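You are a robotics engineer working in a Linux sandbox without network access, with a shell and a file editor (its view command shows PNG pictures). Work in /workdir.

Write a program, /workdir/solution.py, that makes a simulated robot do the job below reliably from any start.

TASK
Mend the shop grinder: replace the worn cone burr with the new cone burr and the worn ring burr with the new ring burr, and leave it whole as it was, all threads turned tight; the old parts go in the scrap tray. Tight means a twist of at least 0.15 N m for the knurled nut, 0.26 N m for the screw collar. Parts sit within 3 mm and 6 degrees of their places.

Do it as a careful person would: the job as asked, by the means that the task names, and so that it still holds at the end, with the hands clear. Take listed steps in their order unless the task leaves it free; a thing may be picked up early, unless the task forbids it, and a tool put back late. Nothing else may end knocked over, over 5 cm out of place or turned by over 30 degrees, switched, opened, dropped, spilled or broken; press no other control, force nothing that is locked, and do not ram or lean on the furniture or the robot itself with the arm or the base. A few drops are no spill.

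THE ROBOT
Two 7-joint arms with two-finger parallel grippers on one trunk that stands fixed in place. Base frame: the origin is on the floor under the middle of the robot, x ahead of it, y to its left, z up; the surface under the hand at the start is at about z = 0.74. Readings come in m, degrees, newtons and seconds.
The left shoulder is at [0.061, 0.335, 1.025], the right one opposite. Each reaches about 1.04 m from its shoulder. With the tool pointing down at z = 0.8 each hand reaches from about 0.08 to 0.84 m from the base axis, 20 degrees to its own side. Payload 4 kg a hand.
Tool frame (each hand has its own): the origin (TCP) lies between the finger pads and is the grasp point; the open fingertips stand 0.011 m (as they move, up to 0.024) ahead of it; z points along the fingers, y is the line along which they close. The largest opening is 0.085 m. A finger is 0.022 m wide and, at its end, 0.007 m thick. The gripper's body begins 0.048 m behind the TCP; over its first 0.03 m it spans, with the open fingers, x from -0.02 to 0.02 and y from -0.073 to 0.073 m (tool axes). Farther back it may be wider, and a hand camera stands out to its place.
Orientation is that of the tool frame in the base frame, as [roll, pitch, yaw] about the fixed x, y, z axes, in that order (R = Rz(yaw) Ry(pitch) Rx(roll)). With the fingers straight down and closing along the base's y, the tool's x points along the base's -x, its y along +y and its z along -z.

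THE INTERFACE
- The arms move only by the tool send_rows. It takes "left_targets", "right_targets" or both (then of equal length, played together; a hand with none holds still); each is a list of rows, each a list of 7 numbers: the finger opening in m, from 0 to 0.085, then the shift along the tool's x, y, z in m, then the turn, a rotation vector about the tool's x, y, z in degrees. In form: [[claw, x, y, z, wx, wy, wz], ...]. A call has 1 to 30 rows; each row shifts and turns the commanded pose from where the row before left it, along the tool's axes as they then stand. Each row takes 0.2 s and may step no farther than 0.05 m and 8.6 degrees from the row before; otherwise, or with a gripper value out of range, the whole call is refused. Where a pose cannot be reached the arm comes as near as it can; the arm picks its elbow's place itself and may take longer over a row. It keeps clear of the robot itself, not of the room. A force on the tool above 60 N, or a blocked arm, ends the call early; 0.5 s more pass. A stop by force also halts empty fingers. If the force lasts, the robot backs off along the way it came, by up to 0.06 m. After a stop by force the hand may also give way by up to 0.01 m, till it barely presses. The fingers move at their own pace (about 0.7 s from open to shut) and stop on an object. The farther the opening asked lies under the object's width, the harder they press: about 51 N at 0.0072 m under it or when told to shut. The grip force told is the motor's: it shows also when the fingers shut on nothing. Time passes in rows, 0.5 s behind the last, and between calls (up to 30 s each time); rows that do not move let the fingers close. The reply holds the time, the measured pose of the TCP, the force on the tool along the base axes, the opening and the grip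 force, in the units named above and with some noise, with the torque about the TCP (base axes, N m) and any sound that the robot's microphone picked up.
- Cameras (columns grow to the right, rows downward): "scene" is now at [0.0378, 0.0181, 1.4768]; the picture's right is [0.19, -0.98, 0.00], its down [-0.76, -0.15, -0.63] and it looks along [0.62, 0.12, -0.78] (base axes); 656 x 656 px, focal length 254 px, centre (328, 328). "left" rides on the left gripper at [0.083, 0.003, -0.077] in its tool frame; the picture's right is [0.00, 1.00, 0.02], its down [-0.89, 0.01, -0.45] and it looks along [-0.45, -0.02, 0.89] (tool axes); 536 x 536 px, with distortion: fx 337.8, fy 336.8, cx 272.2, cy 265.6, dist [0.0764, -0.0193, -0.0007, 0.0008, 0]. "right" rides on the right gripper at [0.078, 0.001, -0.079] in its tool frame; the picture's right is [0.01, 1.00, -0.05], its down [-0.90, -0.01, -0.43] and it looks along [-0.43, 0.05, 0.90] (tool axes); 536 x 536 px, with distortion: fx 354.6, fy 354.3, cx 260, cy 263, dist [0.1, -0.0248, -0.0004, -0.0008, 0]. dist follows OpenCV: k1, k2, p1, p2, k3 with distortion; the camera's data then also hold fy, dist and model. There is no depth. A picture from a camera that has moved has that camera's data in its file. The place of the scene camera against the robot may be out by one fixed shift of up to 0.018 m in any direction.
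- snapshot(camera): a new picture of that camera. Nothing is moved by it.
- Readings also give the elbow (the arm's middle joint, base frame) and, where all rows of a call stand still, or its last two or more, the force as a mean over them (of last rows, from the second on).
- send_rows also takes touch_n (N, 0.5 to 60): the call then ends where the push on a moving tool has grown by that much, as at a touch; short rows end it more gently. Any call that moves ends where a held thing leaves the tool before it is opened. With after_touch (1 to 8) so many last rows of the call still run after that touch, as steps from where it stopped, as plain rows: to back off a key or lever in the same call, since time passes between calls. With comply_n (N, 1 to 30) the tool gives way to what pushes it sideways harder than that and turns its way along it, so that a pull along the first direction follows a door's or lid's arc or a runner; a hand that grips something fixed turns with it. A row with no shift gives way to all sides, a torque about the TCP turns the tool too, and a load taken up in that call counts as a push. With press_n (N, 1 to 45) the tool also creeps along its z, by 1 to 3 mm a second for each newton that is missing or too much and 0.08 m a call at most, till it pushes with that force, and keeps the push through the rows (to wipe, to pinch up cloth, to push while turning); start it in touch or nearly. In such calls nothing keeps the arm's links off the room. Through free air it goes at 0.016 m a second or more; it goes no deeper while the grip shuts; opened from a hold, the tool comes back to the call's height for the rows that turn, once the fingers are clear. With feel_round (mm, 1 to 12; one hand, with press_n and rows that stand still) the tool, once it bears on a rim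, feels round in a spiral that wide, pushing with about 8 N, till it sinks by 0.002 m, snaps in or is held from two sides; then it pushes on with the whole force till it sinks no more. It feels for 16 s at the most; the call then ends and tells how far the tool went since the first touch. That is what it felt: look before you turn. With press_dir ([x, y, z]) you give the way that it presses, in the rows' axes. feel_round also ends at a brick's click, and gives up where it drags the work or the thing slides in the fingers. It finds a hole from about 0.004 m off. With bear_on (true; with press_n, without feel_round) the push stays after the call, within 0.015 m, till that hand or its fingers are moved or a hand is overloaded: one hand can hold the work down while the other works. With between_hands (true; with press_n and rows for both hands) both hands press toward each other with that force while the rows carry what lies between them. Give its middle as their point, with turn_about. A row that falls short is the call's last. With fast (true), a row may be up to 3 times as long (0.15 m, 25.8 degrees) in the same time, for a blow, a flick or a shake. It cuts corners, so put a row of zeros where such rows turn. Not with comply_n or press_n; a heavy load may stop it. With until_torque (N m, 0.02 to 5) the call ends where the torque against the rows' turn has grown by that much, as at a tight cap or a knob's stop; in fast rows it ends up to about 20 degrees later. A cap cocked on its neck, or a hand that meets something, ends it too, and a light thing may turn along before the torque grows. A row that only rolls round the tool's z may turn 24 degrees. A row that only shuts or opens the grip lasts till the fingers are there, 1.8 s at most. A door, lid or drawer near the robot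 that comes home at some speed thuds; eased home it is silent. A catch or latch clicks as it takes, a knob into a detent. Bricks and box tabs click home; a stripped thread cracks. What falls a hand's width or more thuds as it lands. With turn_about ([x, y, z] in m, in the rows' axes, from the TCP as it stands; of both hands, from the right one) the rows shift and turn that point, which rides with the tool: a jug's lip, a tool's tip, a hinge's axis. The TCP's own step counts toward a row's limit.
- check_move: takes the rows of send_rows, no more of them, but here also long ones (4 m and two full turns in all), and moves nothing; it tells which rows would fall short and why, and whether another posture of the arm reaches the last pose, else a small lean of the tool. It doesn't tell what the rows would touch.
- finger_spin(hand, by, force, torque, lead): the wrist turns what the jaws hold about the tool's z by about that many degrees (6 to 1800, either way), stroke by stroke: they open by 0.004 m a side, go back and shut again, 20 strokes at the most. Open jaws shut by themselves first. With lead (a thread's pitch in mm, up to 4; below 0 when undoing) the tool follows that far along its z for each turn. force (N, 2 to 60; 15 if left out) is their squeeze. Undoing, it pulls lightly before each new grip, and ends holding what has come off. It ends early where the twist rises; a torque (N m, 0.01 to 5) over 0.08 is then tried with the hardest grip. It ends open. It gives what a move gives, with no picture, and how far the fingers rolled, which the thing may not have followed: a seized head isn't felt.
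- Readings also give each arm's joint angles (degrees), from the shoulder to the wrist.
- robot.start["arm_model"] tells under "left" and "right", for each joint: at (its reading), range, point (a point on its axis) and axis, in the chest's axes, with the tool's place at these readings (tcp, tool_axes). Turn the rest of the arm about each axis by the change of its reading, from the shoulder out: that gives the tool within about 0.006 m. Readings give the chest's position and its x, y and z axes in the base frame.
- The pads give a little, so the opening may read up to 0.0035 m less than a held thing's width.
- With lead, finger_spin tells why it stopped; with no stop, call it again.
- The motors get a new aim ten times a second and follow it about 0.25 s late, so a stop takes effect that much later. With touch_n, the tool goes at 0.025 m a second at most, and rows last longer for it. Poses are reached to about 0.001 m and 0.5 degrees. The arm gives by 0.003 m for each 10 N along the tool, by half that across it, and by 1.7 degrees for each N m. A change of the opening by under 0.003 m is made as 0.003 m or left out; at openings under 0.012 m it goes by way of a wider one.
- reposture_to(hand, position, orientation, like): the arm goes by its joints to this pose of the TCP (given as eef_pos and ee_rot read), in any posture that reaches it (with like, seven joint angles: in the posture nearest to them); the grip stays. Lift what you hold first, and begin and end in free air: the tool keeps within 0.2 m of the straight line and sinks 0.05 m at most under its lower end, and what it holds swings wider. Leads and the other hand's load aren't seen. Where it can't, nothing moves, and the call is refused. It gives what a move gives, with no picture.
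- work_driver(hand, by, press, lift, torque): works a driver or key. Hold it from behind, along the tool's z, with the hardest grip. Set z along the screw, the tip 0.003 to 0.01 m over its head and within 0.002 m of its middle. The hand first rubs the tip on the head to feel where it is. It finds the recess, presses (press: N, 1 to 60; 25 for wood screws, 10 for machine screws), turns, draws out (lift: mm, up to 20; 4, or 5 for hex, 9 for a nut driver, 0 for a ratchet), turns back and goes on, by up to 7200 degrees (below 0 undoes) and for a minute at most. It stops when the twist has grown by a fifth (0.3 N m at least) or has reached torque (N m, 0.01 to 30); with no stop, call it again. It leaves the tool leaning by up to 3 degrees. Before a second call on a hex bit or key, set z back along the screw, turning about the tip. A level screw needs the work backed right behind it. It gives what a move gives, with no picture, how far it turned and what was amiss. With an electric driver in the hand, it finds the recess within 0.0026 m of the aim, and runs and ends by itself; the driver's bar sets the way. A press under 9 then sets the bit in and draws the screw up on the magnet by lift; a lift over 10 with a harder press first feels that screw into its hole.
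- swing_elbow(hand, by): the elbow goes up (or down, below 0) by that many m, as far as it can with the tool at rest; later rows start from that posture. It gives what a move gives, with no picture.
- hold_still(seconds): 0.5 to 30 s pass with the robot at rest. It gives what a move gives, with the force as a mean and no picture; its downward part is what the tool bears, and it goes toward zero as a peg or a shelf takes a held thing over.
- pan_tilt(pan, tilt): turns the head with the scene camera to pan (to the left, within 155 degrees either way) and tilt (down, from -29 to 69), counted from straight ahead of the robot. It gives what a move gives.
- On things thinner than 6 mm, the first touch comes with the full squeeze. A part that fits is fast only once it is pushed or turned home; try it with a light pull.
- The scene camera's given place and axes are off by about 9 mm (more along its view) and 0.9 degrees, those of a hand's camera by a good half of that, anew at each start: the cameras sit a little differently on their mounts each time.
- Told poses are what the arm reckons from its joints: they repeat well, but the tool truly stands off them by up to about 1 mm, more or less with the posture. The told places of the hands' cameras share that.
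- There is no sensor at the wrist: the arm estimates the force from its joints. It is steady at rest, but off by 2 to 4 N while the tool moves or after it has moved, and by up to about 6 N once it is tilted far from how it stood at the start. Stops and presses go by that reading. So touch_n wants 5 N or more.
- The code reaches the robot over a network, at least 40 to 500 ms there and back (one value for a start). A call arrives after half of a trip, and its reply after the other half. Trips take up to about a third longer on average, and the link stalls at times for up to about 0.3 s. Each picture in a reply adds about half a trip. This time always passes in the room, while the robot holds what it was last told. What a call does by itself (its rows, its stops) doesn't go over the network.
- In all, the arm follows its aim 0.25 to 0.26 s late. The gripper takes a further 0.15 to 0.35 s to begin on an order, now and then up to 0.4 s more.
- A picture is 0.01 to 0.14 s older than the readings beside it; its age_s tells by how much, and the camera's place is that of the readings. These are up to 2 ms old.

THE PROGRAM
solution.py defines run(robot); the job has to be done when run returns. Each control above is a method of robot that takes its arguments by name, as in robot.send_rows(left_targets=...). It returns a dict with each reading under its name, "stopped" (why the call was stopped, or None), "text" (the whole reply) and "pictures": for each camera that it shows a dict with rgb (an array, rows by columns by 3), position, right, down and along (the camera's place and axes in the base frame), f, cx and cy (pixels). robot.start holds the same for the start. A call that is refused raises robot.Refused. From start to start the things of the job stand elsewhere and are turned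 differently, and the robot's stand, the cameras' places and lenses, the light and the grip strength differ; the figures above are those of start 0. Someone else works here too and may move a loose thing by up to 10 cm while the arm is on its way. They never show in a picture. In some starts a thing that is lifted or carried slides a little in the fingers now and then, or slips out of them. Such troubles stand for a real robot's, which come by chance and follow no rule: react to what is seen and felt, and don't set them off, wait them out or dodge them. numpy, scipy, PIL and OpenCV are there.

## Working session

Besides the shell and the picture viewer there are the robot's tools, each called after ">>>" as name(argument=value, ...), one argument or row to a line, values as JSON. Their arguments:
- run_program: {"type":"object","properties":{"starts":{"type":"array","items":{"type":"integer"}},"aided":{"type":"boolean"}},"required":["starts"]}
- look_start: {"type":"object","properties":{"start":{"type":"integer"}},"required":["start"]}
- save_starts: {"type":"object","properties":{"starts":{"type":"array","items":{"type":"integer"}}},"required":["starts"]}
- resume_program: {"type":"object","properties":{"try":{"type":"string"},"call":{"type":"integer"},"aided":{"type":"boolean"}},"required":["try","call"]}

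Start 0 reads:
clock: 0.0
left_eef_pos: [0.3823, 0.2547, 1.1927]
left_ee_rot: [-179.9, -0.1, 179.9]
left_contact_force: [-0.1, -0.1, 0.0]
left_wrist_torque: [0.03, 0.02, 0.0]
left_gripper_width: 0.0852
left_grip_force: 0.0
left_joint angles: [9.9, 3.1, -3.2, 76.4, 0.1, 100.5, 167.0]
left_elbow: [0.0827, 0.331, 1.4453]
right_eef_pos: [0.3714, -0.0613, 1.1373]
right_ee_rot: [-180.0, -0.1, 179.9]
right_contact_force: [0.0, 0.1, -0.3]
right_wrist_torque: [-0.01, 0.01, 0.01]
right_gripper_width: 0.0852
right_grip_force: 0.0
right_joint angles: [37.3, 13.6, -4.4, 74.2, 1.0, 92.4, 138.4]
right_elbow: [0.141, -0.275, 1.4339]
chest position: [-0.0, -0.0002, 1.025]
chest axes: [[1.0, 0.0, 0.0], [0.0, 1.0, 0.0], [0.0, 0.0, 1.0]]
head pan, tilt: [10.9, 50.9]
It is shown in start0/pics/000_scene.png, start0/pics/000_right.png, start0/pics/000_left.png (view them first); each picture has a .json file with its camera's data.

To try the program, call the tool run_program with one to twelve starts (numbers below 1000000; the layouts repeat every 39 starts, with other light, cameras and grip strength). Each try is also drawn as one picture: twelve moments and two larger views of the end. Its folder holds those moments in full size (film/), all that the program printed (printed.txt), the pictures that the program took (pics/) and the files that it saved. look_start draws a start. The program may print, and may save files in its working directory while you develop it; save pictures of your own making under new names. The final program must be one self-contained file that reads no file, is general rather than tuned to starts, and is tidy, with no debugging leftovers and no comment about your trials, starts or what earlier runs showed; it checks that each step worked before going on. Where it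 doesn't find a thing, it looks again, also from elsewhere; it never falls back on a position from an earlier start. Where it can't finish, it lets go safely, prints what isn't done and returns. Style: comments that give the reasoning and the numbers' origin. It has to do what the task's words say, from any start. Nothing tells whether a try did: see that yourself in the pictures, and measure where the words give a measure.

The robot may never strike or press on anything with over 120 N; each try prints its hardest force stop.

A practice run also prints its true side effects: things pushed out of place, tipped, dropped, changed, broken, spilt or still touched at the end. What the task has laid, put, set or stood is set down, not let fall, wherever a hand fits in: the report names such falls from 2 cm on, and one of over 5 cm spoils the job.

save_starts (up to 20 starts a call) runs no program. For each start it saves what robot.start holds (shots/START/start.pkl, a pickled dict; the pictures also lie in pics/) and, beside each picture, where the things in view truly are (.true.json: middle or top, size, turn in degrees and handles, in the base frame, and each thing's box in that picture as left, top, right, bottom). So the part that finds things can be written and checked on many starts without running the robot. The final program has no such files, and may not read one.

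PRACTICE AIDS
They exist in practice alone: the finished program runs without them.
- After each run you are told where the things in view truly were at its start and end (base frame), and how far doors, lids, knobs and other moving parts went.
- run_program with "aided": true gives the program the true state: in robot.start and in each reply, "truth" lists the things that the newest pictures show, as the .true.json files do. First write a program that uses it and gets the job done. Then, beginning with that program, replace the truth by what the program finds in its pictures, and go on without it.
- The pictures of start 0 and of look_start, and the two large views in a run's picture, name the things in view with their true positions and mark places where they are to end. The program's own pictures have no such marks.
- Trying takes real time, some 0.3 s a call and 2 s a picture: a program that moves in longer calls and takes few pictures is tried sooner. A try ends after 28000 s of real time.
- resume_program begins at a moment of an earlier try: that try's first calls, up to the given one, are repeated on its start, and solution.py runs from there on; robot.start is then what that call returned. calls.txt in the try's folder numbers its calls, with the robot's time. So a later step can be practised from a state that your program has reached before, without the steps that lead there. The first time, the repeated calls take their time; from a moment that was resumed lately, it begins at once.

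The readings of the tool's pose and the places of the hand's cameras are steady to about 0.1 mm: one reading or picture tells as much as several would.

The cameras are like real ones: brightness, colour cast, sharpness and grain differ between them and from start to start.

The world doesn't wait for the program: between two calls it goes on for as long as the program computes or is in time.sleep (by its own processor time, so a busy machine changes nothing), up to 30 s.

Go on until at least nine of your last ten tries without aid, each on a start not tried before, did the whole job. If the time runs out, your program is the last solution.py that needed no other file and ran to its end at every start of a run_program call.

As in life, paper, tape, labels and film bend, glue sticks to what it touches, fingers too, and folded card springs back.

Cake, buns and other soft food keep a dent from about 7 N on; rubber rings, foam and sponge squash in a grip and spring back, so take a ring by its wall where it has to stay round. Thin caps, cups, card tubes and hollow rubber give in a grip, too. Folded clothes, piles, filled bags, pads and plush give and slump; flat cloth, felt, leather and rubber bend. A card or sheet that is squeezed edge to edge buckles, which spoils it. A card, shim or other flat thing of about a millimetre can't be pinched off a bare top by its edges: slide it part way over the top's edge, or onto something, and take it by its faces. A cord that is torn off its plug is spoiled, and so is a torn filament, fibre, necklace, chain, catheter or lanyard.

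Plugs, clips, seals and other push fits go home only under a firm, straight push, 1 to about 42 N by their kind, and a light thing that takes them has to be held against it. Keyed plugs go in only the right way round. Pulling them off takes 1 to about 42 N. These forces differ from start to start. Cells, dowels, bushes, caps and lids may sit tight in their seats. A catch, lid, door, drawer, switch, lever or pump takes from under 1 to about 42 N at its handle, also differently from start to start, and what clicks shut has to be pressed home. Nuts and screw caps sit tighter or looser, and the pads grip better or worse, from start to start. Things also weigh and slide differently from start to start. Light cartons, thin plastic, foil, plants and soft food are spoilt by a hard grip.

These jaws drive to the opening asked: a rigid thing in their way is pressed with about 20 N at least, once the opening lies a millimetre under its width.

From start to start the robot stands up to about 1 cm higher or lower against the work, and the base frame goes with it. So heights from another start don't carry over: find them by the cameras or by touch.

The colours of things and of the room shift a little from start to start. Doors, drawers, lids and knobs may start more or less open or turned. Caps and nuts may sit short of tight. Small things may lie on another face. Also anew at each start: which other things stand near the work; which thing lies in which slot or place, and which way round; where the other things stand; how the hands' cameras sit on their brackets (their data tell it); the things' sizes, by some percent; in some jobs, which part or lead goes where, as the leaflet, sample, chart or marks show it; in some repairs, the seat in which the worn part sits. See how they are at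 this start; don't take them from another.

```bash
cd /workdir; ls -laR . | head -50; cat start0/pics/*.json; nproc; free -g; python3 -c "import cv2, scipy, numpy; print(cv2.__version__, scipy.__version__, numpy.__version__)"
```

```text
.:
total 16
drwxr-xr-x  4 agent agent 4096 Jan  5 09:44 .
drwxr-xr-x 22 root  root  4096 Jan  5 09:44 ..
drwxr-xr-x  2 agent agent 4096 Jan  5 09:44 pics
drwxr-xr-x  3 agent agent 4096 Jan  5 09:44 start0

./pics:
total 8
drwxr-xr-x 2 agent agent 4096 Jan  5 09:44 .
drwxr-xr-x 4 agent agent 4096 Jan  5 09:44 ..

./start0:
total 12
drwxr-xr-x 3 agent agent 4096 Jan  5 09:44 .
drwxr-xr-x 4 agent agent 4096 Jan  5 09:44 ..
drwxr-xr-x 2 agent agent 4096 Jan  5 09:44 pics

./start0/pics:
total 1332
drwxr-xr-x 2 agent agent   4096 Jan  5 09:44 .
drwxr-xr-x 3 agent agent   4096 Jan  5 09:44 ..
-rw-r--r-- 1 agent agent    278 Jan  1  1970 000_left.json
-rw-r--r-- 1 agent agent 332909 Jan  1  1970 000_left.png
-rw-r--r-- 1 agent agent    276 Jan  1  1970 000_right.json
-rw-r--r-- 1 agent agent 344504 Jan  1  1970 000_right.png
-rw-r--r-- 1 agent agent    198 Jan  1  1970 000_scene.json
-rw-r--r-- 1 agent agent 658305 Jan  1  1970 000_scene.png
{"position": [0.2989, 0.2571, 1.2691], "right": [0.0069, 0.9997, -0.0237], "down": [0.8946, 0.0044, 0.4469], "along": [0.4469, -0.0243, -0.8943], "f": 337.8, "cx": 272.2, "cy": 265.6, "fy": 336.8, "dist": [0.0764, -0.0193, -0.0007, 0.0008, 0], "model": "radial", "age_s": 0.032}{"position": [0.2941, -0.0596, 1.2179], "right": [-0.0081, 0.9986, 0.0513], "down": [0.9028, -0.0148, 0.4299], "along": [0.4301, 0.0498, -0.9014], "f": 354.6, "cx": 260.0, "cy": 263.0, "fy": 354.3, "dist": [0.1, -0.0248, -0.0004, -0.0008, 0], "model": "radial", "age_s": 0.03}{"position": [0.0378, 0.0181, 1.4768], "right": [0.1894, -0.9819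, 0.0], "down": [-0.7625, -0.1471, -0.6301], "along": [0.6187, 0.1194, -0.7765], "f": 253.9, "cx": 328.0, "cy": 328.0, "age_s": 0.021}2
               total        used        free      shared  buff/cache   available
Mem:               3           0           3           0           0           3
Swap:              0           0           0
4.12.0 1.16.1 2.3.5
```

View /workdir/start0/pics/000_scene.png

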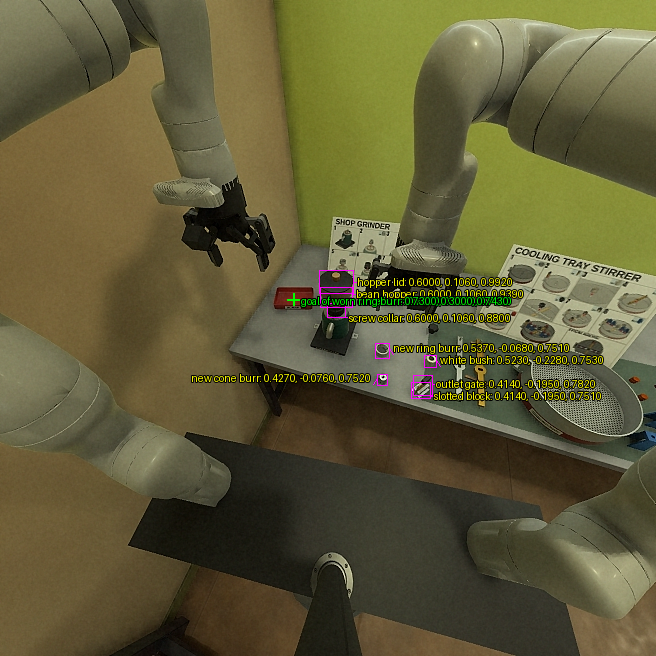

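View /workdir/start0/pics/000_right.png

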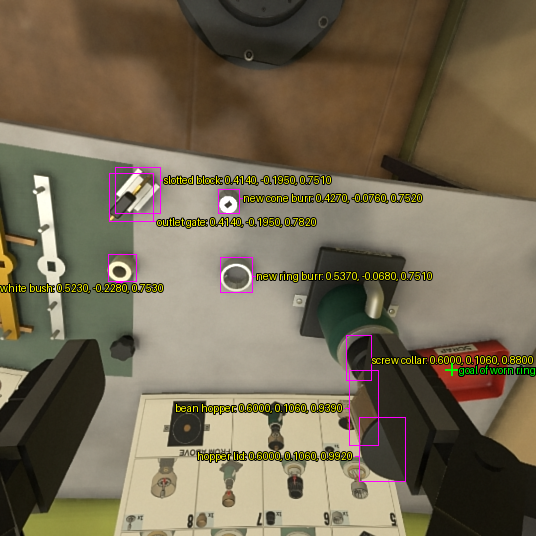

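View /workdir/start0/pics/000_left.png

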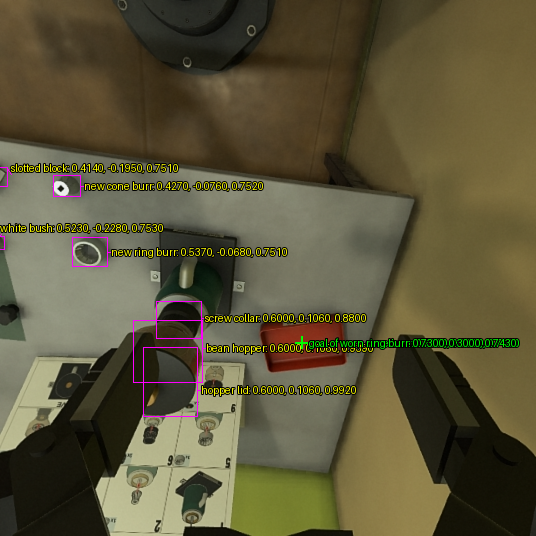

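>>> save_starts(
  starts=[0,1,2,3,4,5,6,7,8,9,10,11,12,13,14,15,16,17,18,19],
)

```text
shots/0: start.pkl, pics/000_scene.true.json, pics/000_right.true.json, pics/000_left.true.json
shots/1: start.pkl, pics/000_scene.true.json, pics/000_right.true.json, pics/000_left.true.json
shots/2: start.pkl, pics/000_scene.true.json, pics/000_right.true.json, pics/000_left.true.json
shots/3: start.pkl, pics/000_scene.true.json, pics/000_right.true.json, pics/000_left.true.json
shots/4: start.pkl, pics/000_scene.true.json, pics/000_right.true.json, pics/000_left.true.json
shots/5: start.pkl, pics/000_scene.true.json, pics/000_right.true.json, pics/000_left.true.json
shots/6: start.pkl, pics/000_scene.true.json, pics/000_right.true.json, pics/000_left.true.json
shots/7: start.pkl, pics/000_scene.true.json, pics/000_right.true.json, pics/000_left.true.json
shots/8: start.pkl, pics/000_scene.true.json, pics/000_right.true.json, pics/000_left.true.json
shots/9: start.pkl, pics/000_scene.true.json, pics/000_right.true.json, pics/000_left.true.json
shots/10: start.pkl, pics/000_scene.true.json, pics/000_right.true.json, pics/000_left.true.json
shots/11: start.pkl, pics/000_scene.true.json, pics/000_right.true.json, pics/000_left.true.json
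shots/12: start.pkl, pics/000_scene.true.json, pics/000_right.true.json, pics/000_left.true.json
shots/13: start.pkl, pics/000_scene.true.json, pics/000_right.true.json, pics/000_left.true.json
shots/14: start.pkl, pics/000_scene.true.json, pics/000_right.true.json, pics/000_left.true.json
shots/15: start.pkl, pics/000_scene.true.json, pics/000_right.true.json, pics/000_left.true.json
shots/16: start.pkl, pics/000_scene.true.json, pics/000_right.true.json, pics/000_left.true.json
shots/17: start.pkl, pics/000_scene.true.json, pics/000_right.true.json, pics/000_left.true.json
shots/18: start.pkl, pics/000_scene.true.json, pics/000_right.true.json, pics/000_left.true.json
shots/19: start.pkl, pics/000_scene.true.json, pics/000_right.true.json, pics/000_left.true.json
```

```bash
cd /workdir; ls shots/0 shots/0/pics; cat shots/0/pics/000_scene.true.json; echo; cat shots/0/pics/000_right.true.json; python3 -c "
import pickle
d=pickle.load(open('shots/0/start.pkl','rb'))
for k,v in d.items():
    if k=='pictures':
        for c,p in v.items(): print(c,{a:(b if a!='rgb' else b.shape) for a,b in p.items()})
    else: print(k,':',v)
"
```

```text
shots/0:
pics
start.pkl

shots/0/pics:
000_left.json
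000_left.png
000_left.true.json
000_right.json
000_right.png
000_right.true.json
000_scene.json
000_scene.png
000_scene.true.json
{"time_s": 0.0, "things": [{"name": "new cone burr", "centre": [0.427, -0.076, 0.752], "size": [0.03, 0.03, 0.024], "yaw": 128.0, "tilt": 0, "foot_top_z": [0.74, 0.764], "box": [377, 374, 387, 385]}, {"name": "new ring burr", "centre": [0.537, -0.068, 0.751], "size": [0.045, 0.046, 0.022], "yaw": 138.0, "tilt": 0, "foot_top_z": [0.74, 0.762], "box": [375, 343, 389, 358]}, {"name": "bean hopper", "centre": [0.6, 0.106, 0.939], "size": [0.1, 0.1, 0.087], "yaw": -98.0, "tilt": 0, "foot_top_z": [0.896, 0.982], "box": [320, 287, 352, 307]}, {"name": "hopper lid", "centre": [0.6, 0.106, 0.992], "size": [0.104, 0.104, 0.031], "yaw": -98.0, "tilt": 0, "foot_top_z": [0.976, 1.007], "box": [319, 270, 353, 293]}, {"name": "screw collar", "centre": [0.6, 0.106, 0.88], "size": [0.06, 0.06, 0.048], "yaw": -98.0, "tilt": 0, "foot_top_z": [0.856, 0.904], "box": [327, 303, 345, 317]}, {"name": "scrap tray", "top": [0.73, 0.3, 0.743], "size": [0.144, 0.095], "yaw": -81.0}, {"name": "outlet gate", "centre": [0.414, -0.195, 0.782], "size": [0.013, 0.058, 0.076], "yaw": -134.0, "tilt": 0, "foot_top_z": [0.743, 0.82], "box": [413, 375, 432, 395]}, {"name": "slotted block", "centre": [0.414, -0.195, 0.751], "size": [0.034, 0.048, 0.023], "yaw": -134.0, "tilt": 0, "foot_top_z": [0.74, 0.763], "box": [411, 382, 430, 398]}, {"name": "white bush", "centre": [0.523, -0.228, 0.753], "size": [0.031, 0.031, 0.026], "yaw": -120.0, "tilt": 0, "foot_top_z": [0.74, 0.766], "box": [424, 355, 436, 367]}]}
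{"time_s": 0.0, "things": [{"name": "new cone burr", "centre": [0.427, -0.076, 0.752], "size": [0.03, 0.03, 0.024], "yaw": 128.0, "tilt": 0, "foot_top_z": [0.74, 0.764], "box": [218, 189, 239, 213]}, {"name": "new ring burr", "centre": [0.537, -0.068, 0.751], "size": [0.045, 0.046, 0.022], "yaw": 138.0, "tilt": 0, "foot_top_z": [0.74, 0.762], "box": [220, 257, 252, 292]}, {"name": "bean hopper", "centre": [0.6, 0.106, 0.939], "size": [0.1, 0.1, 0.087], "yaw": -98.0, "tilt": 0, "foot_top_z": [0.896, 0.982], "box": [349, 370, 378, 445]}, {"name": "hopper lid", "centre": [0.6, 0.106, 0.992], "size": [0.104, 0.104, 0.031], "yaw": -98.0, "tilt": 0, "foot_top_z": [0.976, 1.007], "box": [359, 417, 405, 481]}, {"name": "screw collar", "centre": [0.6, 0.106, 0.88], "size": [0.06, 0.06, 0.048], "yaw": -98.0, "tilt": 0, "foot_top_z": [0.856, 0.904], "box": [346, 335, 371, 380]}, {"name": "scrap tray", "top": [0.73, 0.3, 0.743], "size": [0.144, 0.095], "yaw": -81.0}, {"name": "outlet gate", "centre": [0.414, -0.195, 0.782], "size": [0.013, 0.058, 0.076], "yaw": -134.0, "tilt": 0, "foot_top_z": [0.743, 0.82], "box": [109, 173, 153, 221]}, {"name": "slotted block", "centre": [0.414, -0.195, 0.751], "size": [0.034, 0.048, 0.023], "yaw": -134.0, "tilt": 0, "foot_top_z": [0.74, 0.763], "box": [115, 167, 160, 213]}, {"name": "white bush", "centre": [0.523, -0.228, 0.753], "size": [0.031, 0.031, 0.026], "yaw": -120.0, "tilt": 0, "foot_top_z": [0.74, 0.766], "box": [108, 254, 136, 281]}]}stopped : None
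text : clock: 0.0
left_eef_pos: [0.3823, 0.2547, 1.1927]
left_ee_rot: [-179.9, -0.1, 179.9]
left_contact_force: [-0.1, -0.1, 0.0]
left_wrist_torque: [0.03, 0.02, 0.0]
left_gripper_width: 0.0852
left_grip_force: 0.0
left_joint angles: [9.9, 3.1, -3.2, 76.4, 0.1, 100.5, 167.0]
left_elbow: [0.0827, 0.331, 1.4453]
right_eef_pos: [0.3714, -0.0613, 1.1373]
right_ee_rot: [-180.0, -0.1, 179.9]
right_contact_force: [0.0, 0.1, -0.3]
right_wrist_torque: [-0.01, 0.01, 0.01]
right_gripper_width: 0.0852
right_grip_force: 0.0
right_joint angles: [37.3, 13.6, -4.4, 74.2, 1.0, 92.4, 138.4]
right_elbow: [0.141, -0.275, 1.4339]
chest position: [-0.0, -0.0002, 1.025]
chest axes: [[1.0, 0.0, 0.0], [0.0, 1.0, 0.0], [0.0, 0.0, 1.0]]
head pan, tilt: [10.9, 50.9]
clock : 0.0
left_eef_pos : [0.3823, 0.2547, 1.1927]
left_ee_rot : [-179.9, -0.1, 179.9]
left_contact_force : [-0.1, -0.1, 0.0]
left_wrist_torque : [0.03, 0.02, 0.0]
left_gripper_width : 0.0852
left_grip_force : 0.0
left_joint angles : [9.9, 3.1, -3.2, 76.4, 0.1, 100.5, 167.0]
left_elbow : [0.0827, 0.331, 1.4453]
right_eef_pos : [0.3714, -0.0613, 1.1373]
right_ee_rot : [-180.0, -0.1, 179.9]
right_contact_force : [0.0, 0.1, -0.3]
right_wrist_torque : [-0.01, 0.01, 0.01]
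right_gripper_width : 0.0852
right_grip_force : 0.0
right_joint angles : [37.3, 13.6, -4.4, 74.2, 1.0, 92.4, 138.4]
right_elbow : [0.141, -0.275, 1.4339]
chest position : [-0.0, -0.0002, 1.025]
chest axes : [[1.0, 0.0, 0.0], [0.0, 1.0, 0.0], [0.0, 0.0, 1.0]]
head pan, tilt : [10.9, 50.9]
scene {'position': array([0.0378, 0.0181, 1.4768]), 'right': array([ 0.1894, -0.9819,  0.    ]), 'down': array([-0.7625, -0.1471, -0.6301]), 'along': array([ 0.6187,  0.1194, -0.7765]), 'f': 253.9, 'cx': 328.0, 'cy': 328.0, 'age_s': 0.021, 'rgb': (656, 656, 3)}
right {'position': array([ 0.2941, -0.0596,  1.2179]), 'right': array([-0.0081,  0.9986,  0.0513]), 'down': array([ 0.9028, -0.0148,  0.4299]), 'along': array([ 0.4301,  0.0498, -0.9014]), 'f': 354.6, 'cx': 260.0, 'cy': 263.0, 'fy': 354.3, 'dist': array([ 0.1   , -0.0248, -0.0004, -0.0008,  0.    ]), 'model': 'radial', 'age_s': 0.03, 'rgb': (536, 536, 3)}
left {'position': array([0.2989, 0.2571, 1.2691]), 'right': array([ 0.0069,  0.9997, -0.0237]), 'down': array([0.8946, 0.0044, 0.4469]), 'along': array([ 0.4469, -0.0243, -0.8943]), 'f': 337.8, 'cx': 272.2, 'cy': 265.6, 'fy': 336.8, 'dist': array([ 0.0764, -0.0193, -0.0007,  0.0008,  0.    ]), 'model': 'radial', 'age_s': 0.032, 'rgb': (536, 536, 3)}
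arm_model : {'left': {'at': [9.91, 3.11, -3.21, 76.43, 0.11, 100.53, 167.0], 'range': [[-175.0, 175.0], [-126.0, 126.0], [-175.0, 175.0], [2.0, 145.0], [-175.0, 175.0], [-117.0, 117.0], [-175.0, 175.0]], 'point': [[0.06, 0.33, -0.1284], [0.0609, 0.3353, 0.0], [0.0733, 0.3396, 0.2101], [0.0831, 0.3314, 0.4202], [0.2813, 0.2788, 0.458], [0.3827, 0.2551, 0.4772], [0.3824, 0.2548, 0.3098]], 'axis': [[0.0, 0.0, -1.0], [0.1721, 0.9851, 0.0], [0.0535, -0.0093, 0.9985], [0.2269, 0.9739, -0.003], [0.9579, -0.2226, 0.1815], [0.2266, 0.974, -0.0012], [-0.0016, -0.0009, -1.0]], 'slides': [False, False, False, False, False, False, False], 'tcp': [0.3822, 0.2546, 0.1677], 'tool_axes': [[-1.0, 0.0017, 0.0016], [0.0017, 1.0, -0.0009], [-0.0016, -0.0009, -1.0]]}, 'right': {'at': [37.3, 13.57, -4.44, 74.17, 0.97, 92.37, 138.38], 'range': [[-175.0, 175.0], [-126.0, 126.0], [-175.0, 175.0], [2.0, 145.0], [-175.0, 175.0], [-117.0, 117.0], [-175.0, 175.0]], 'point': [[0.06, -0.33, -0.1284], [0.0633, -0.3343, 0.0], [0.1064, -0.3094, 0.2045], [0.1414, -0.2748, 0.4091], [0.293, -0.1318, 0.4176], [0.3721, -0.0615, 0.4219], [0.3717, -0.0613, 0.2544]], 'axis': [[0.0, 0.0, 1.0], [-0.6059, 0.7955, 0.0], [-0.1866, -0.1422, -0.9721], [-0.6639, 0.7476, 0.0182], [-0.7476, -0.663, -0.0401], [-0.6636, 0.7481, 0.0013], [0.0018, -0.0002, 1.0]], 'slides': [False, False, False, False, False, False, False], 'tcp': [0.3714, -0.0613, 0.1124], 'tool_axes': [[-1.0, 0.0009, 0.0018], [0.0009, 1.0, 0.0002], [-0.0018, 0.0002, -1.0]]}}
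```

>>> save_starts(
  starts=[20,21,22,23,24,25,26,27,28,29,30,31,32,33,34,35,36,37,38],
)

```text
shots/20: start.pkl, pics/000_scene.true.json, pics/000_right.true.json, pics/000_left.true.json
shots/21: start.pkl, pics/000_scene.true.json, pics/000_right.true.json, pics/000_left.true.json
shots/22: start.pkl, pics/000_scene.true.json, pics/000_right.true.json, pics/000_left.true.json
shots/23: start.pkl, pics/000_scene.true.json, pics/000_right.true.json, pics/000_left.true.json
shots/24: start.pkl, pics/000_scene.true.json, pics/000_right.true.json, pics/000_left.true.json
shots/25: start.pkl, pics/000_scene.true.json, pics/000_right.true.json, pics/000_left.true.json
shots/26: start.pkl, pics/000_scene.true.json, pics/000_right.true.json, pics/000_left.true.json
shots/27: start.pkl, pics/000_scene.true.json, pics/000_right.true.json, pics/000_left.true.json
shots/28: start.pkl, pics/000_scene.true.json, pics/000_right.true.json, pics/000_left.true.json
shots/29: start.pkl, pics/000_scene.true.json, pics/000_right.true.json, pics/000_left.true.json
shots/30: start.pkl, pics/000_scene.true.json, pics/000_right.true.json, pics/000_left.true.json
shots/31: start.pkl, pics/000_scene.true.json, pics/000_right.true.json, pics/000_left.true.json
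shots/32: start.pkl, pics/000_scene.true.json, pics/000_right.true.json, pics/000_left.true.json
shots/33: start.pkl, pics/000_scene.true.json, pics/000_right.true.json, pics/000_left.true.json
shots/34: start.pkl, pics/000_scene.true.json, pics/000_right.true.json, pics/000_left.true.json
shots/35: start.pkl, pics/000_scene.true.json, pics/000_right.true.json, pics/000_left.true.json
shots/36: start.pkl, pics/000_scene.true.json, pics/000_right.true.json, pics/000_left.true.json
shots/37: start.pkl, pics/000_scene.true.json, pics/000_right.true.json, pics/000_left.true.json
shots/38: start.pkl, pics/000_scene.true.json, pics/000_right.true.json, pics/000_left.true.json
```

```bash
cd /workdir; mkdir -p dev; cat > dev/lay.py <<'E'
import json,pickle,glob
names=set()
for s in range(39):
    th={}
    for c in ('scene','left','right'):
        for t in json.load(open(f'shots/{s}/pics/000_{c}.true.json'))['things']: th[t['name']]=t
    d=pickle.load(open(f'shots/{s}/start.pkl','rb'))
    def f(n):
        t=th.get(n)
        if not t: return n+' ?'
        return f"{n.split()[-2][:4]} {t.get('centre',t.get('top'))} {t['size']} {t['yaw']:.0f} {t.get('tilt','')}"
    print(s,'|',' | '.join(f(n) for n in ['screw collar','new cone burr','new ring burr','scrap tray']))
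    names|=set(th)
    print('      ',[k for k in th if k not in ['screw collar','new cone burr','new ring burr','scrap tray','bean hopper','hopper lid']], d['left_eef_pos'],d['right_eef_pos'],d['head pan, tilt'])
print(names)
E
python3 dev/lay.py
python3 -c "
from PIL import Image
for k in range(2):
  W=Image.new('RGB',(5*400,4*300))
  for i in range(20):
    s=k*20+i
    if s>38: break
    im=Image.open(f'shots/{s}/pics/000_scene.png').crop((128,180,528,480))
    W.paste(im,((i%5)*400,(i//5)*300))
  W.save(f'pics/ov{k}.png')
"
```

```text
0 | scre [0.6, 0.106, 0.88] [0.06, 0.06, 0.048] -98 0 | cone [0.427, -0.076, 0.752] [0.03, 0.03, 0.024] 128 0 | ring [0.537, -0.068, 0.751] [0.045, 0.046, 0.022] 138 0 | scra [0.73, 0.3, 0.743] [0.144, 0.095] -81 
       ['outlet gate', 'slotted block', 'white bush'] [0.3823, 0.2547, 1.1927] [0.3714, -0.0613, 1.1373] [10.9, 50.9]
1 | scre [0.627, 0.13, 0.892] [0.061, 0.061, 0.049] -94 0 | cone [0.718, -0.107, 0.762] [0.03, 0.03, 0.024] -8 0 | ring [0.515, -0.065, 0.761] [0.046, 0.047, 0.023] -139 0 | scra [0.73, 0.321, 0.754] [0.14, 0.096] -92 
       ['outlet gate', 'slotted block'] [0.3785, 0.2609, 1.199] [0.3695, -0.0713, 1.1513] [17.6, 48.4]
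2 | scre [0.547, 0.223, 0.877] [0.06, 0.06, 0.048] -85 0 | cone [0.564, -0.045, 0.749] [0.03, 0.03, 0.024] 107 0 | ring [0.476, -0.049, 0.748] [0.045, 0.046, 0.022] 18 0 | scra [0.637, 0.403, 0.741] [0.142, 0.101] -91 
       ['chaff brush', 'outlet gate', 'slotted block', 'white bush'] [0.3818, 0.3866, 1.159] [0.376, -0.0184, 1.1345] [13.4, 50.6]
3 | scre [0.525, 0.176, 0.891] [0.063, 0.063, 0.051] -89 0 | cone [0.492, -0.152, 0.756] [0.031, 0.031, 0.025] 113 0 | ring [0.394, 0.142, 0.755] [0.047, 0.049, 0.023] -97 0 | scra [0.624, 0.391, 0.748] [0.135, 0.101] -103 
       ['outlet gate', 'slotted block'] [0.2912, 0.2379, 1.2438] [0.3704, -0.0629, 1.1543] [10.8, 51.9]
4 | scre [0.653, 0.149, 0.894] [0.063, 0.063, 0.051] -88 0 | cone [0.58, 0.04, 0.759] [0.031, 0.031, 0.025] 159 0 | ring [0.734, 0.048, 0.758] [0.048, 0.049, 0.023] 104 0 | scra [0.728, 0.363, 0.75] [0.14, 0.103] -73 
       ['outlet gate', 'slotted block'] [0.4023, 0.3655, 1.1574] [0.3706, -0.064, 1.1577] [15.2, 52.9]
5 | scre [0.456, 0.181, 0.887] [0.061, 0.061, 0.049] 92 0 | cone [0.537, 0.098, 0.757] [0.03, 0.03, 0.024] 175 0 | ring [0.422, -0.091, 0.756] [0.046, 0.047, 0.022] -122 0 | scra [0.553, 0.379, 0.749] [0.134, 0.097] -67 
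       ['outlet gate', 'white bush', 'star knob', 'slotted block', 'leaflet', 'steel arm'] [0.3147, 0.3353, 1.2334] [0.4584, -0.0358, 1.1449] [20.8, 55.6]
6 | scre [0.66, 0.16, 0.882] [0.061, 0.061, 0.049] -88 0 | cone [0.554, 0.037, 0.752] [0.03, 0.03, 0.024] -36 0 | ring [0.59, -0.103, 0.751] [0.046, 0.047, 0.022] 150 0 | scra [0.766, 0.337, 0.744] [0.138, 0.1] -71 
       ['thick bleach bottle'] [0.3893, 0.2451, 1.1405] [0.368, -0.077, 1.1787] [6.1, 44.0]
7 | scre [0.598, 0.255, 0.872] [0.061, 0.061, 0.049] 94 0 | cone [0.527, 0.114, 0.742] [0.03, 0.03, 0.024] -162 0 | ring [0.643, 0.053, 0.741] [0.046, 0.047, 0.022] -28 0 | scra [0.672, 0.469, 0.734] [0.144, 0.096] -83 
       ['outlet gate', 'slotted block'] [0.3424, 0.4218, 1.2106] [0.3746, 0.0336, 1.1312] [26.4, 50.1]
8 | scre [0.583, 0.258, 0.882] [0.061, 0.061, 0.049] 138 0 | cone [0.531, 0.066, 0.752] [0.03, 0.03, 0.024] -159 0 | ring [0.669, 0.114, 0.751] [0.046, 0.047, 0.022] -75 0 | scra [0.662, 0.458, 0.744] [0.13, 0.095] -98 
       ['outlet gate', 'slotted block'] [0.3675, 0.4002, 1.1913] [0.375, 0.0317, 1.1401] [23.3, 47.4]
9 | scre [0.606, 0.121, 0.881] [0.064, 0.064, 0.051] -101 0 | cone [0.476, 0.101, 0.745] [0.031, 0.031, 0.026] 97 0 | ring [0.436, -0.05, 0.744] [0.048, 0.049, 0.024] 157 0 | scra [0.762, 0.277, 0.736] [0.147, 0.098] -90 
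       ['outlet gate', 'slotted block'] [0.3924, 0.2399, 1.1786] [0.3656, -0.0882, 1.1449] [13.9, 54.9]
10 | scre [0.565, 0.161, 0.898] [0.064, 0.064, 0.052] -89 0 | cone [0.49, -0.128, 0.76] [0.032, 0.032, 0.026] 155 0 | ring [0.486, 0.009, 0.759] [0.048, 0.05, 0.024] -130 0 | scra [0.65, 0.386, 0.751] [0.149, 0.107] -99 
       ['outlet gate', 'thick bleach bottle', 'slotted block'] [0.3148, 0.2068, 1.2077] [0.3715, -0.0569, 1.1628] [18.3, 52.4]
11 | scre [0.509, 0.276, 0.886] [0.064, 0.064, 0.051] -77 0 | cone [0.487, 0.074, 0.75] [0.031, 0.031, 0.025] -127 0 | ring [0.395, 0.191, 0.749] [0.048, 0.049, 0.023] -99 0 | scra [0.552, 0.468, 0.741] [0.137, 0.098] -64 
       ['outlet gate', 'slotted block', 'white bush'] [0.336, 0.4267, 1.198] [0.3721, 0.0553, 1.1495] [30.5, 54.7]
12 | scre [0.596, 0.125, 0.891] [0.061, 0.061, 0.049] 140 0 | cone [0.697, -0.009, 0.76] [0.03, 0.03, 0.024] -155 0 | ring [0.492, -0.026, 0.759] [0.046, 0.047, 0.023] 3 0 | scra [0.729, 0.292, 0.752] [0.149, 0.102] -114 
       ['outlet gate', 'slotted block', 'chaff brush', 'tumbler', 'white bush'] [0.3786, 0.2612, 1.1785] [0.363, -0.0992, 1.1503] [27.4, 58.3]
13 | scre [0.634, 0.357, 0.871] [0.06, 0.06, 0.048] -76 0 | cone [0.739, 0.401, 0.743] [0.03, 0.03, 0.024] 14 0 | ring [0.628, 0.228, 0.742] [0.045, 0.046, 0.022] 81 0 | scra [0.665, 0.579, 0.734] [0.135, 0.102] -63 
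       ['outlet gate', 'slotted block'] [0.2555, 0.3819, 1.2373] [0.4527, 0.0855, 1.1286] [21.4, 41.2]
14 | scre [0.628, 0.13, 0.888] [0.065, 0.065, 0.052] -95 0 | cone [0.715, -0.138, 0.751] [0.032, 0.032, 0.026] 71 0 | ring [0.626, -0.038, 0.75] [0.048, 0.05, 0.024] 102 0 | scra [0.752, 0.317, 0.742] [0.139, 0.103] -87 
       ['outlet gate', 'thick bleach bottle', 'slotted block'] [0.3655, 0.2787, 1.2081] [0.3609, -0.1064, 1.1539] [10.7, 37.1]
15 | scre [0.574, 0.266, 0.889] [0.061, 0.061, 0.049] -88 0 | cone [0.67, -0.004, 0.759] [0.03, 0.03, 0.024] -19 0 | ring [0.661, 0.326, 0.759] [0.046, 0.047, 0.022] -104 0 | scra [0.667, 0.495, 0.752] [0.141, 0.107] -107 
       ['outlet gate', 'slotted block', 'white bush'] [0.3149, 0.3347, 1.2072] [0.3752, 0.0289, 1.1481] [16.0, 47.0]
16 | scre [0.606, 0.256, 0.897] [0.064, 0.064, 0.051] -87 0 | cone [0.575, 0.077, 0.761] [0.031, 0.031, 0.026] 60 0 | ring [0.65, 0.15, 0.76] [0.048, 0.049, 0.024] 60 0 | scra [0.693, 0.478, 0.752] [0.151, 0.099] -77 
       ['outlet gate', 'chaff brush'] [0.358, 0.4092, 1.2076] [0.3758, 0.0078, 1.1872] [25.1, 48.8]
17 | scre [0.653, 0.255, 0.884] [0.063, 0.063, 0.051] -89 0 | cone [0.591, 0.106, 0.749] [0.031, 0.031, 0.025] -121 0 | ring [0.66, 0.043, 0.748] [0.048, 0.049, 0.023] 8 0 | scra [0.741, 0.439, 0.74] [0.148, 0.104] -103 
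       ['washing-up liquid', 'outlet gate'] [0.4003, 0.4332, 1.1806] [0.3739, -0.0417, 1.1935] [27.8, 36.5]
18 | scre [0.584, 0.2, 0.882] [0.065, 0.065, 0.052] -92 0 | cone [0.531, 0.007, 0.744] [0.032, 0.032, 0.026] 113 0 | ring [0.526, -0.098, 0.743] [0.048, 0.05, 0.024] -51 0 | scra [0.697, 0.408, 0.735] [0.142, 0.103] -103 
       ['outlet gate', 'slotted block', 'white bush'] [0.3024, 0.2235, 1.2182] [0.4596, -0.0137, 1.1468] [11.9, 48.7]
19 | scre [0.65, 0.088, 0.882] [0.061, 0.061, 0.048] -102 0 | cone [0.566, -0.012, 0.753] [0.03, 0.03, 0.024] -48 0 | ring [0.668, -0.068, 0.752] [0.045, 0.047, 0.022] 154 0 | scra [0.773, 0.254, 0.746] [0.131, 0.107] -116 
       ['outlet gate', 'slotted block'] [0.3952, 0.2356, 1.1726] [0.3551, -0.1235, 1.1776] [16.1, 54.6]
20 | scre [0.645, 0.127, 0.893] [0.062, 0.062, 0.05] 152 0 | cone [0.494, 0.13, 0.76] [0.03, 0.03, 0.025] -161 0 | ring [0.649, -0.015, 0.76] [0.046, 0.048, 0.023] 117 0 | scra [0.769, 0.319, 0.752] [0.145, 0.106] -98 
       ['outlet gate', 'slotted block'] [0.2797, 0.2514, 1.2574] [0.3682, -0.0761, 1.1534] [3.2, 41.5]
21 | scre [0.676, 0.215, 0.882] [0.064, 0.064, 0.051] 23 0 | cone [0.794, 0.271, 0.746] [0.031, 0.031, 0.026] 72 0 | ring [0.56, 0.048, 0.745] [0.048, 0.049, 0.024] 44 0 | scra [0.771, 0.389, 0.737] [0.134, 0.102] -73 
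       ['outlet gate', 'slotted block'] [0.3454, 0.3041, 1.215] [0.4598, -0.0143, 1.146] [19.0, 47.3]
22 | scre [0.589, 0.123, 0.884] [0.061, 0.061, 0.049] -92 0 | cone [0.565, -0.006, 0.754] [0.03, 0.03, 0.024] 149 0 | ring [0.502, -0.061, 0.753] [0.046, 0.047, 0.023] -27 0 | scra [0.683, 0.312, 0.746] [0.14, 0.096] -93 
       ['outlet gate', 'slotted block', 'chaff brush'] [0.3636, 0.2815, 1.1434] [0.3648, -0.0922, 1.1434] [13.0, 49.1]
23 | scre [0.609, 0.151, 0.875] [0.061, 0.061, 0.049] -95 0 | cone [0.478, -0.149, 0.744] [0.03, 0.03, 0.025] 172 0 | ring [0.593, -0.048, 0.744] [0.046, 0.047, 0.023] -169 0 | scra [0.715, 0.342, 0.737] [0.139, 0.108] -84 
       ['thick bleach bottle', 'outlet gate', 'slotted block'] [0.3902, 0.244, 1.1746] [0.3681, -0.0758, 1.1349] [8.4, 48.5]
24 | scre [0.693, 0.27, 0.888] [0.064, 0.064, 0.051] -85 0 | cone [0.755, 0.087, 0.752] [0.032, 0.032, 0.026] 156 0 | ring [0.686, 0.154, 0.751] [0.048, 0.049, 0.024] 89 0 | scra [0.778, 0.465, 0.743] [0.139, 0.101] -66 
       ['outlet gate', 'slotted block'] [0.3389, 0.3115, 1.1963] [0.4594, 0.008, 1.153] [22.1, 48.1]
25 | scre [0.681, 0.229, 0.888] [0.064, 0.064, 0.051] -89 0 | cone [0.579, 0.094, 0.752] [0.031, 0.031, 0.026] 180 0 | ring [0.828, -0.118, 0.751] [0.048, 0.049, 0.024] 38 0 | scra [0.756, 0.44, 0.743] [0.135, 0.103] -101 
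       ['outlet gate', 'slotted block'] [0.3856, 0.3832, 1.1517] [0.4603, 0.0031, 1.1519] [8.4, 39.3]
26 | scre [0.633, 0.17, 0.877] [0.061, 0.061, 0.049] -90 0 | cone [0.659, -0.017, 0.748] [0.03, 0.03, 0.024] 52 0 | ring [0.604, -0.071, 0.747] [0.046, 0.047, 0.022] 84 0 | scra [0.718, 0.373, 0.74] [0.136, 0.105] -92 
       ['outlet gate', 'slotted block'] [0.3576, 0.2889, 1.2136] [0.456, -0.0594, 1.1366] [6.7, 41.4]
27 | scre [0.58, 0.26, 0.879] [0.06, 0.06, 0.048] -81 0 | cone [0.517, 0.114, 0.751] [0.03, 0.03, 0.024] 145 0 | ring [0.601, 0.062, 0.75] [0.045, 0.046, 0.022] -98 0 | scra [0.622, 0.464, 0.743] [0.142, 0.093] -63 
       ['outlet gate', 'slotted block'] [0.3823, 0.4974, 1.1368] [0.3764, -0.0111, 1.1365] [26.7, 48.5]
28 | scre [0.628, 0.009, 0.891] [0.061, 0.061, 0.049] -103 0 | cone [0.492, -0.117, 0.761] [0.03, 0.03, 0.024] 176 0 | ring [0.498, -0.234, 0.76] [0.045, 0.047, 0.022] 120 0 | scra [0.78, 0.189, 0.753] [0.135, 0.103] -98 
       ['outlet gate', 'tumbler', 'slotted block'] [0.4077, 0.2131, 1.1497] [0.3567, -0.1193, 1.1493] [-5.3, 48.1]
29 | scre [0.641, 0.354, 0.892] [0.061, 0.061, 0.049] -78 0 | cone [0.559, 0.233, 0.762] [0.03, 0.03, 0.024] -161 0 | ring [0.614, 0.108, 0.761] [0.046, 0.047, 0.023] -112 0 | scra [0.692, 0.545, 0.754] [0.146, 0.106] -87 
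       ['outlet gate', 'slotted block', 'thick bleach bottle'] [0.3021, 0.3466, 1.2177] [0.456, 0.0537, 1.1523] [32.3, 46.5]
30 | scre [0.534, 0.192, 0.882] [0.065, 0.065, 0.052] -86 0 | cone [0.642, 0.06, 0.743] [0.032, 0.032, 0.026] -83 0 | ring [0.392, -0.011, 0.742] [0.049, 0.05, 0.024] 58 0 | scra [0.61, 0.398, 0.735] [0.139, 0.093] -73 
       ['outlet gate', 'chaff brush', 'slotted block', 'white bush'] [0.3102, 0.339, 1.2384] [0.4591, -0.0293, 1.1468] [23.5, 56.2]
31 | scre [0.635, 0.105, 0.879] [0.063, 0.063, 0.051] -95 0 | cone [0.709, -0.025, 0.744] [0.031, 0.031, 0.025] -105 0 | ring [0.659, -0.052, 0.743] [0.047, 0.049, 0.023] 97 0 | scra [0.76, 0.272, 0.735] [0.144, 0.105] -104 
       ['thick bleach bottle'] [0.3695, 0.2739, 1.1878] [0.3667, -0.082, 1.1903] [5.8, 48.0]
32 | scre [0.504, 0.233, 0.884] [0.062, 0.062, 0.05] -82 0 | cone [0.467, 0.025, 0.751] [0.031, 0.031, 0.025] -141 0 | ring [0.569, 0.029, 0.75] [0.047, 0.048, 0.023] 54 0 | scra [0.573, 0.467, 0.743] [0.14, 0.108] -90 
       ['outlet gate', 'slotted block', 'white bush'] [0.2797, 0.3646, 1.2456] [0.3757, 0.0196, 1.1458] [13.8, 58.2]
33 | scre [0.538, 0.251, 0.891] [0.062, 0.062, 0.049] -82 0 | cone [0.535, 0.129, 0.76] [0.03, 0.03, 0.025] -25 0 | ring [0.634, 0.131, 0.759] [0.046, 0.047, 0.023] 150 0 | scra [0.623, 0.45, 0.752] [0.146, 0.104] -77 
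       ['outlet gate', 'slotted block', 'chaff brush', 'white bush'] [0.3272, 0.3234, 1.2223] [0.4595, 0.0092, 1.1516] [19.6, 47.9]
34 | scre [0.45, 0.47, 0.883] [0.063, 0.063, 0.05] -55 0 | cone [0.537, 0.381, 0.749] [0.031, 0.031, 0.025] -137 0 | ring [0.586, 0.437, 0.748] [0.047, 0.048, 0.023] -156 0 | scra [0.423, 0.7, 0.741] [0.136, 0.103] -48 
       ['outlet gate', 'slotted block'] [0.3821, 0.497, 1.1458] [0.3734, 0.0399, 1.146] [44.7, 44.2]
35 | scre [0.658, 0.115, 0.883] [0.061, 0.061, 0.049] -93 0 | cone [0.535, 0.033, 0.753] [0.03, 0.03, 0.025] 14 0 | ring [0.766, 0.089, 0.752] [0.046, 0.047, 0.023] 137 0 | scra [0.768, 0.284, 0.745] [0.131, 0.106] -79 
       ['chaff brush', 'outlet gate', 'slotted block'] [0.3203, 0.1966, 1.2293] [0.3643, -0.0928, 1.1435] [18.6, 44.7]
36 | scre [0.507, 0.256, 0.892] [0.065, 0.065, 0.052] -78 0 | cone [0.477, 0.089, 0.754] [0.032, 0.032, 0.026] 44 0 | ring [0.595, 0.145, 0.753] [0.048, 0.05, 0.024] -85 0 | scra [0.553, 0.444, 0.745] [0.148, 0.096] -82 
       [] [0.3702, 0.398, 1.1571] [0.3742, 0.0383, 1.2229] [29.2, 49.9]
37 | scre [0.578, 0.341, 0.877] [0.061, 0.061, 0.049] -78 0 | cone [0.61, 0.014, 0.747] [0.03, 0.03, 0.025] -113 0 | ring [0.564, 0.2, 0.746] [0.046, 0.047, 0.023] 152 0 | scra [0.638, 0.546, 0.738] [0.131, 0.102] -83 
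       ['outlet gate', 'chaff brush', 'slotted block'] [0.3313, 0.4308, 1.1961] [0.3709, 0.0628, 1.1368] [26.1, 46.4]
38 | scre [0.465, 0.223, 0.894] [0.062, 0.062, 0.05] -84 0 | cone [0.557, 0.091, 0.761] [0.031, 0.031, 0.025] -27 0 | ring [0.376, 0.028, 0.761] [0.046, 0.048, 0.023] -25 0 | scra [0.546, 0.453, 0.765] [0.155, 0.105, 0.031] -85 0
       ['outlet gate', 'leaflet', 'star knob', 'white bush', 'slotted block'] [0.3667, 0.4002, 1.154] [0.4579, 0.0389, 1.1548] [35.4, 59.7]
{'tumbler', 'bean hopper', 'hopper lid', 'white bush', 'steel arm', 'chaff brush', 'washing-up liquid', 'outlet gate', 'slotted block', 'scrap tray', 'leaflet', 'screw collar', 'star knob', 'thick bleach bottle', 'new ring burr', 'new cone burr'}
```

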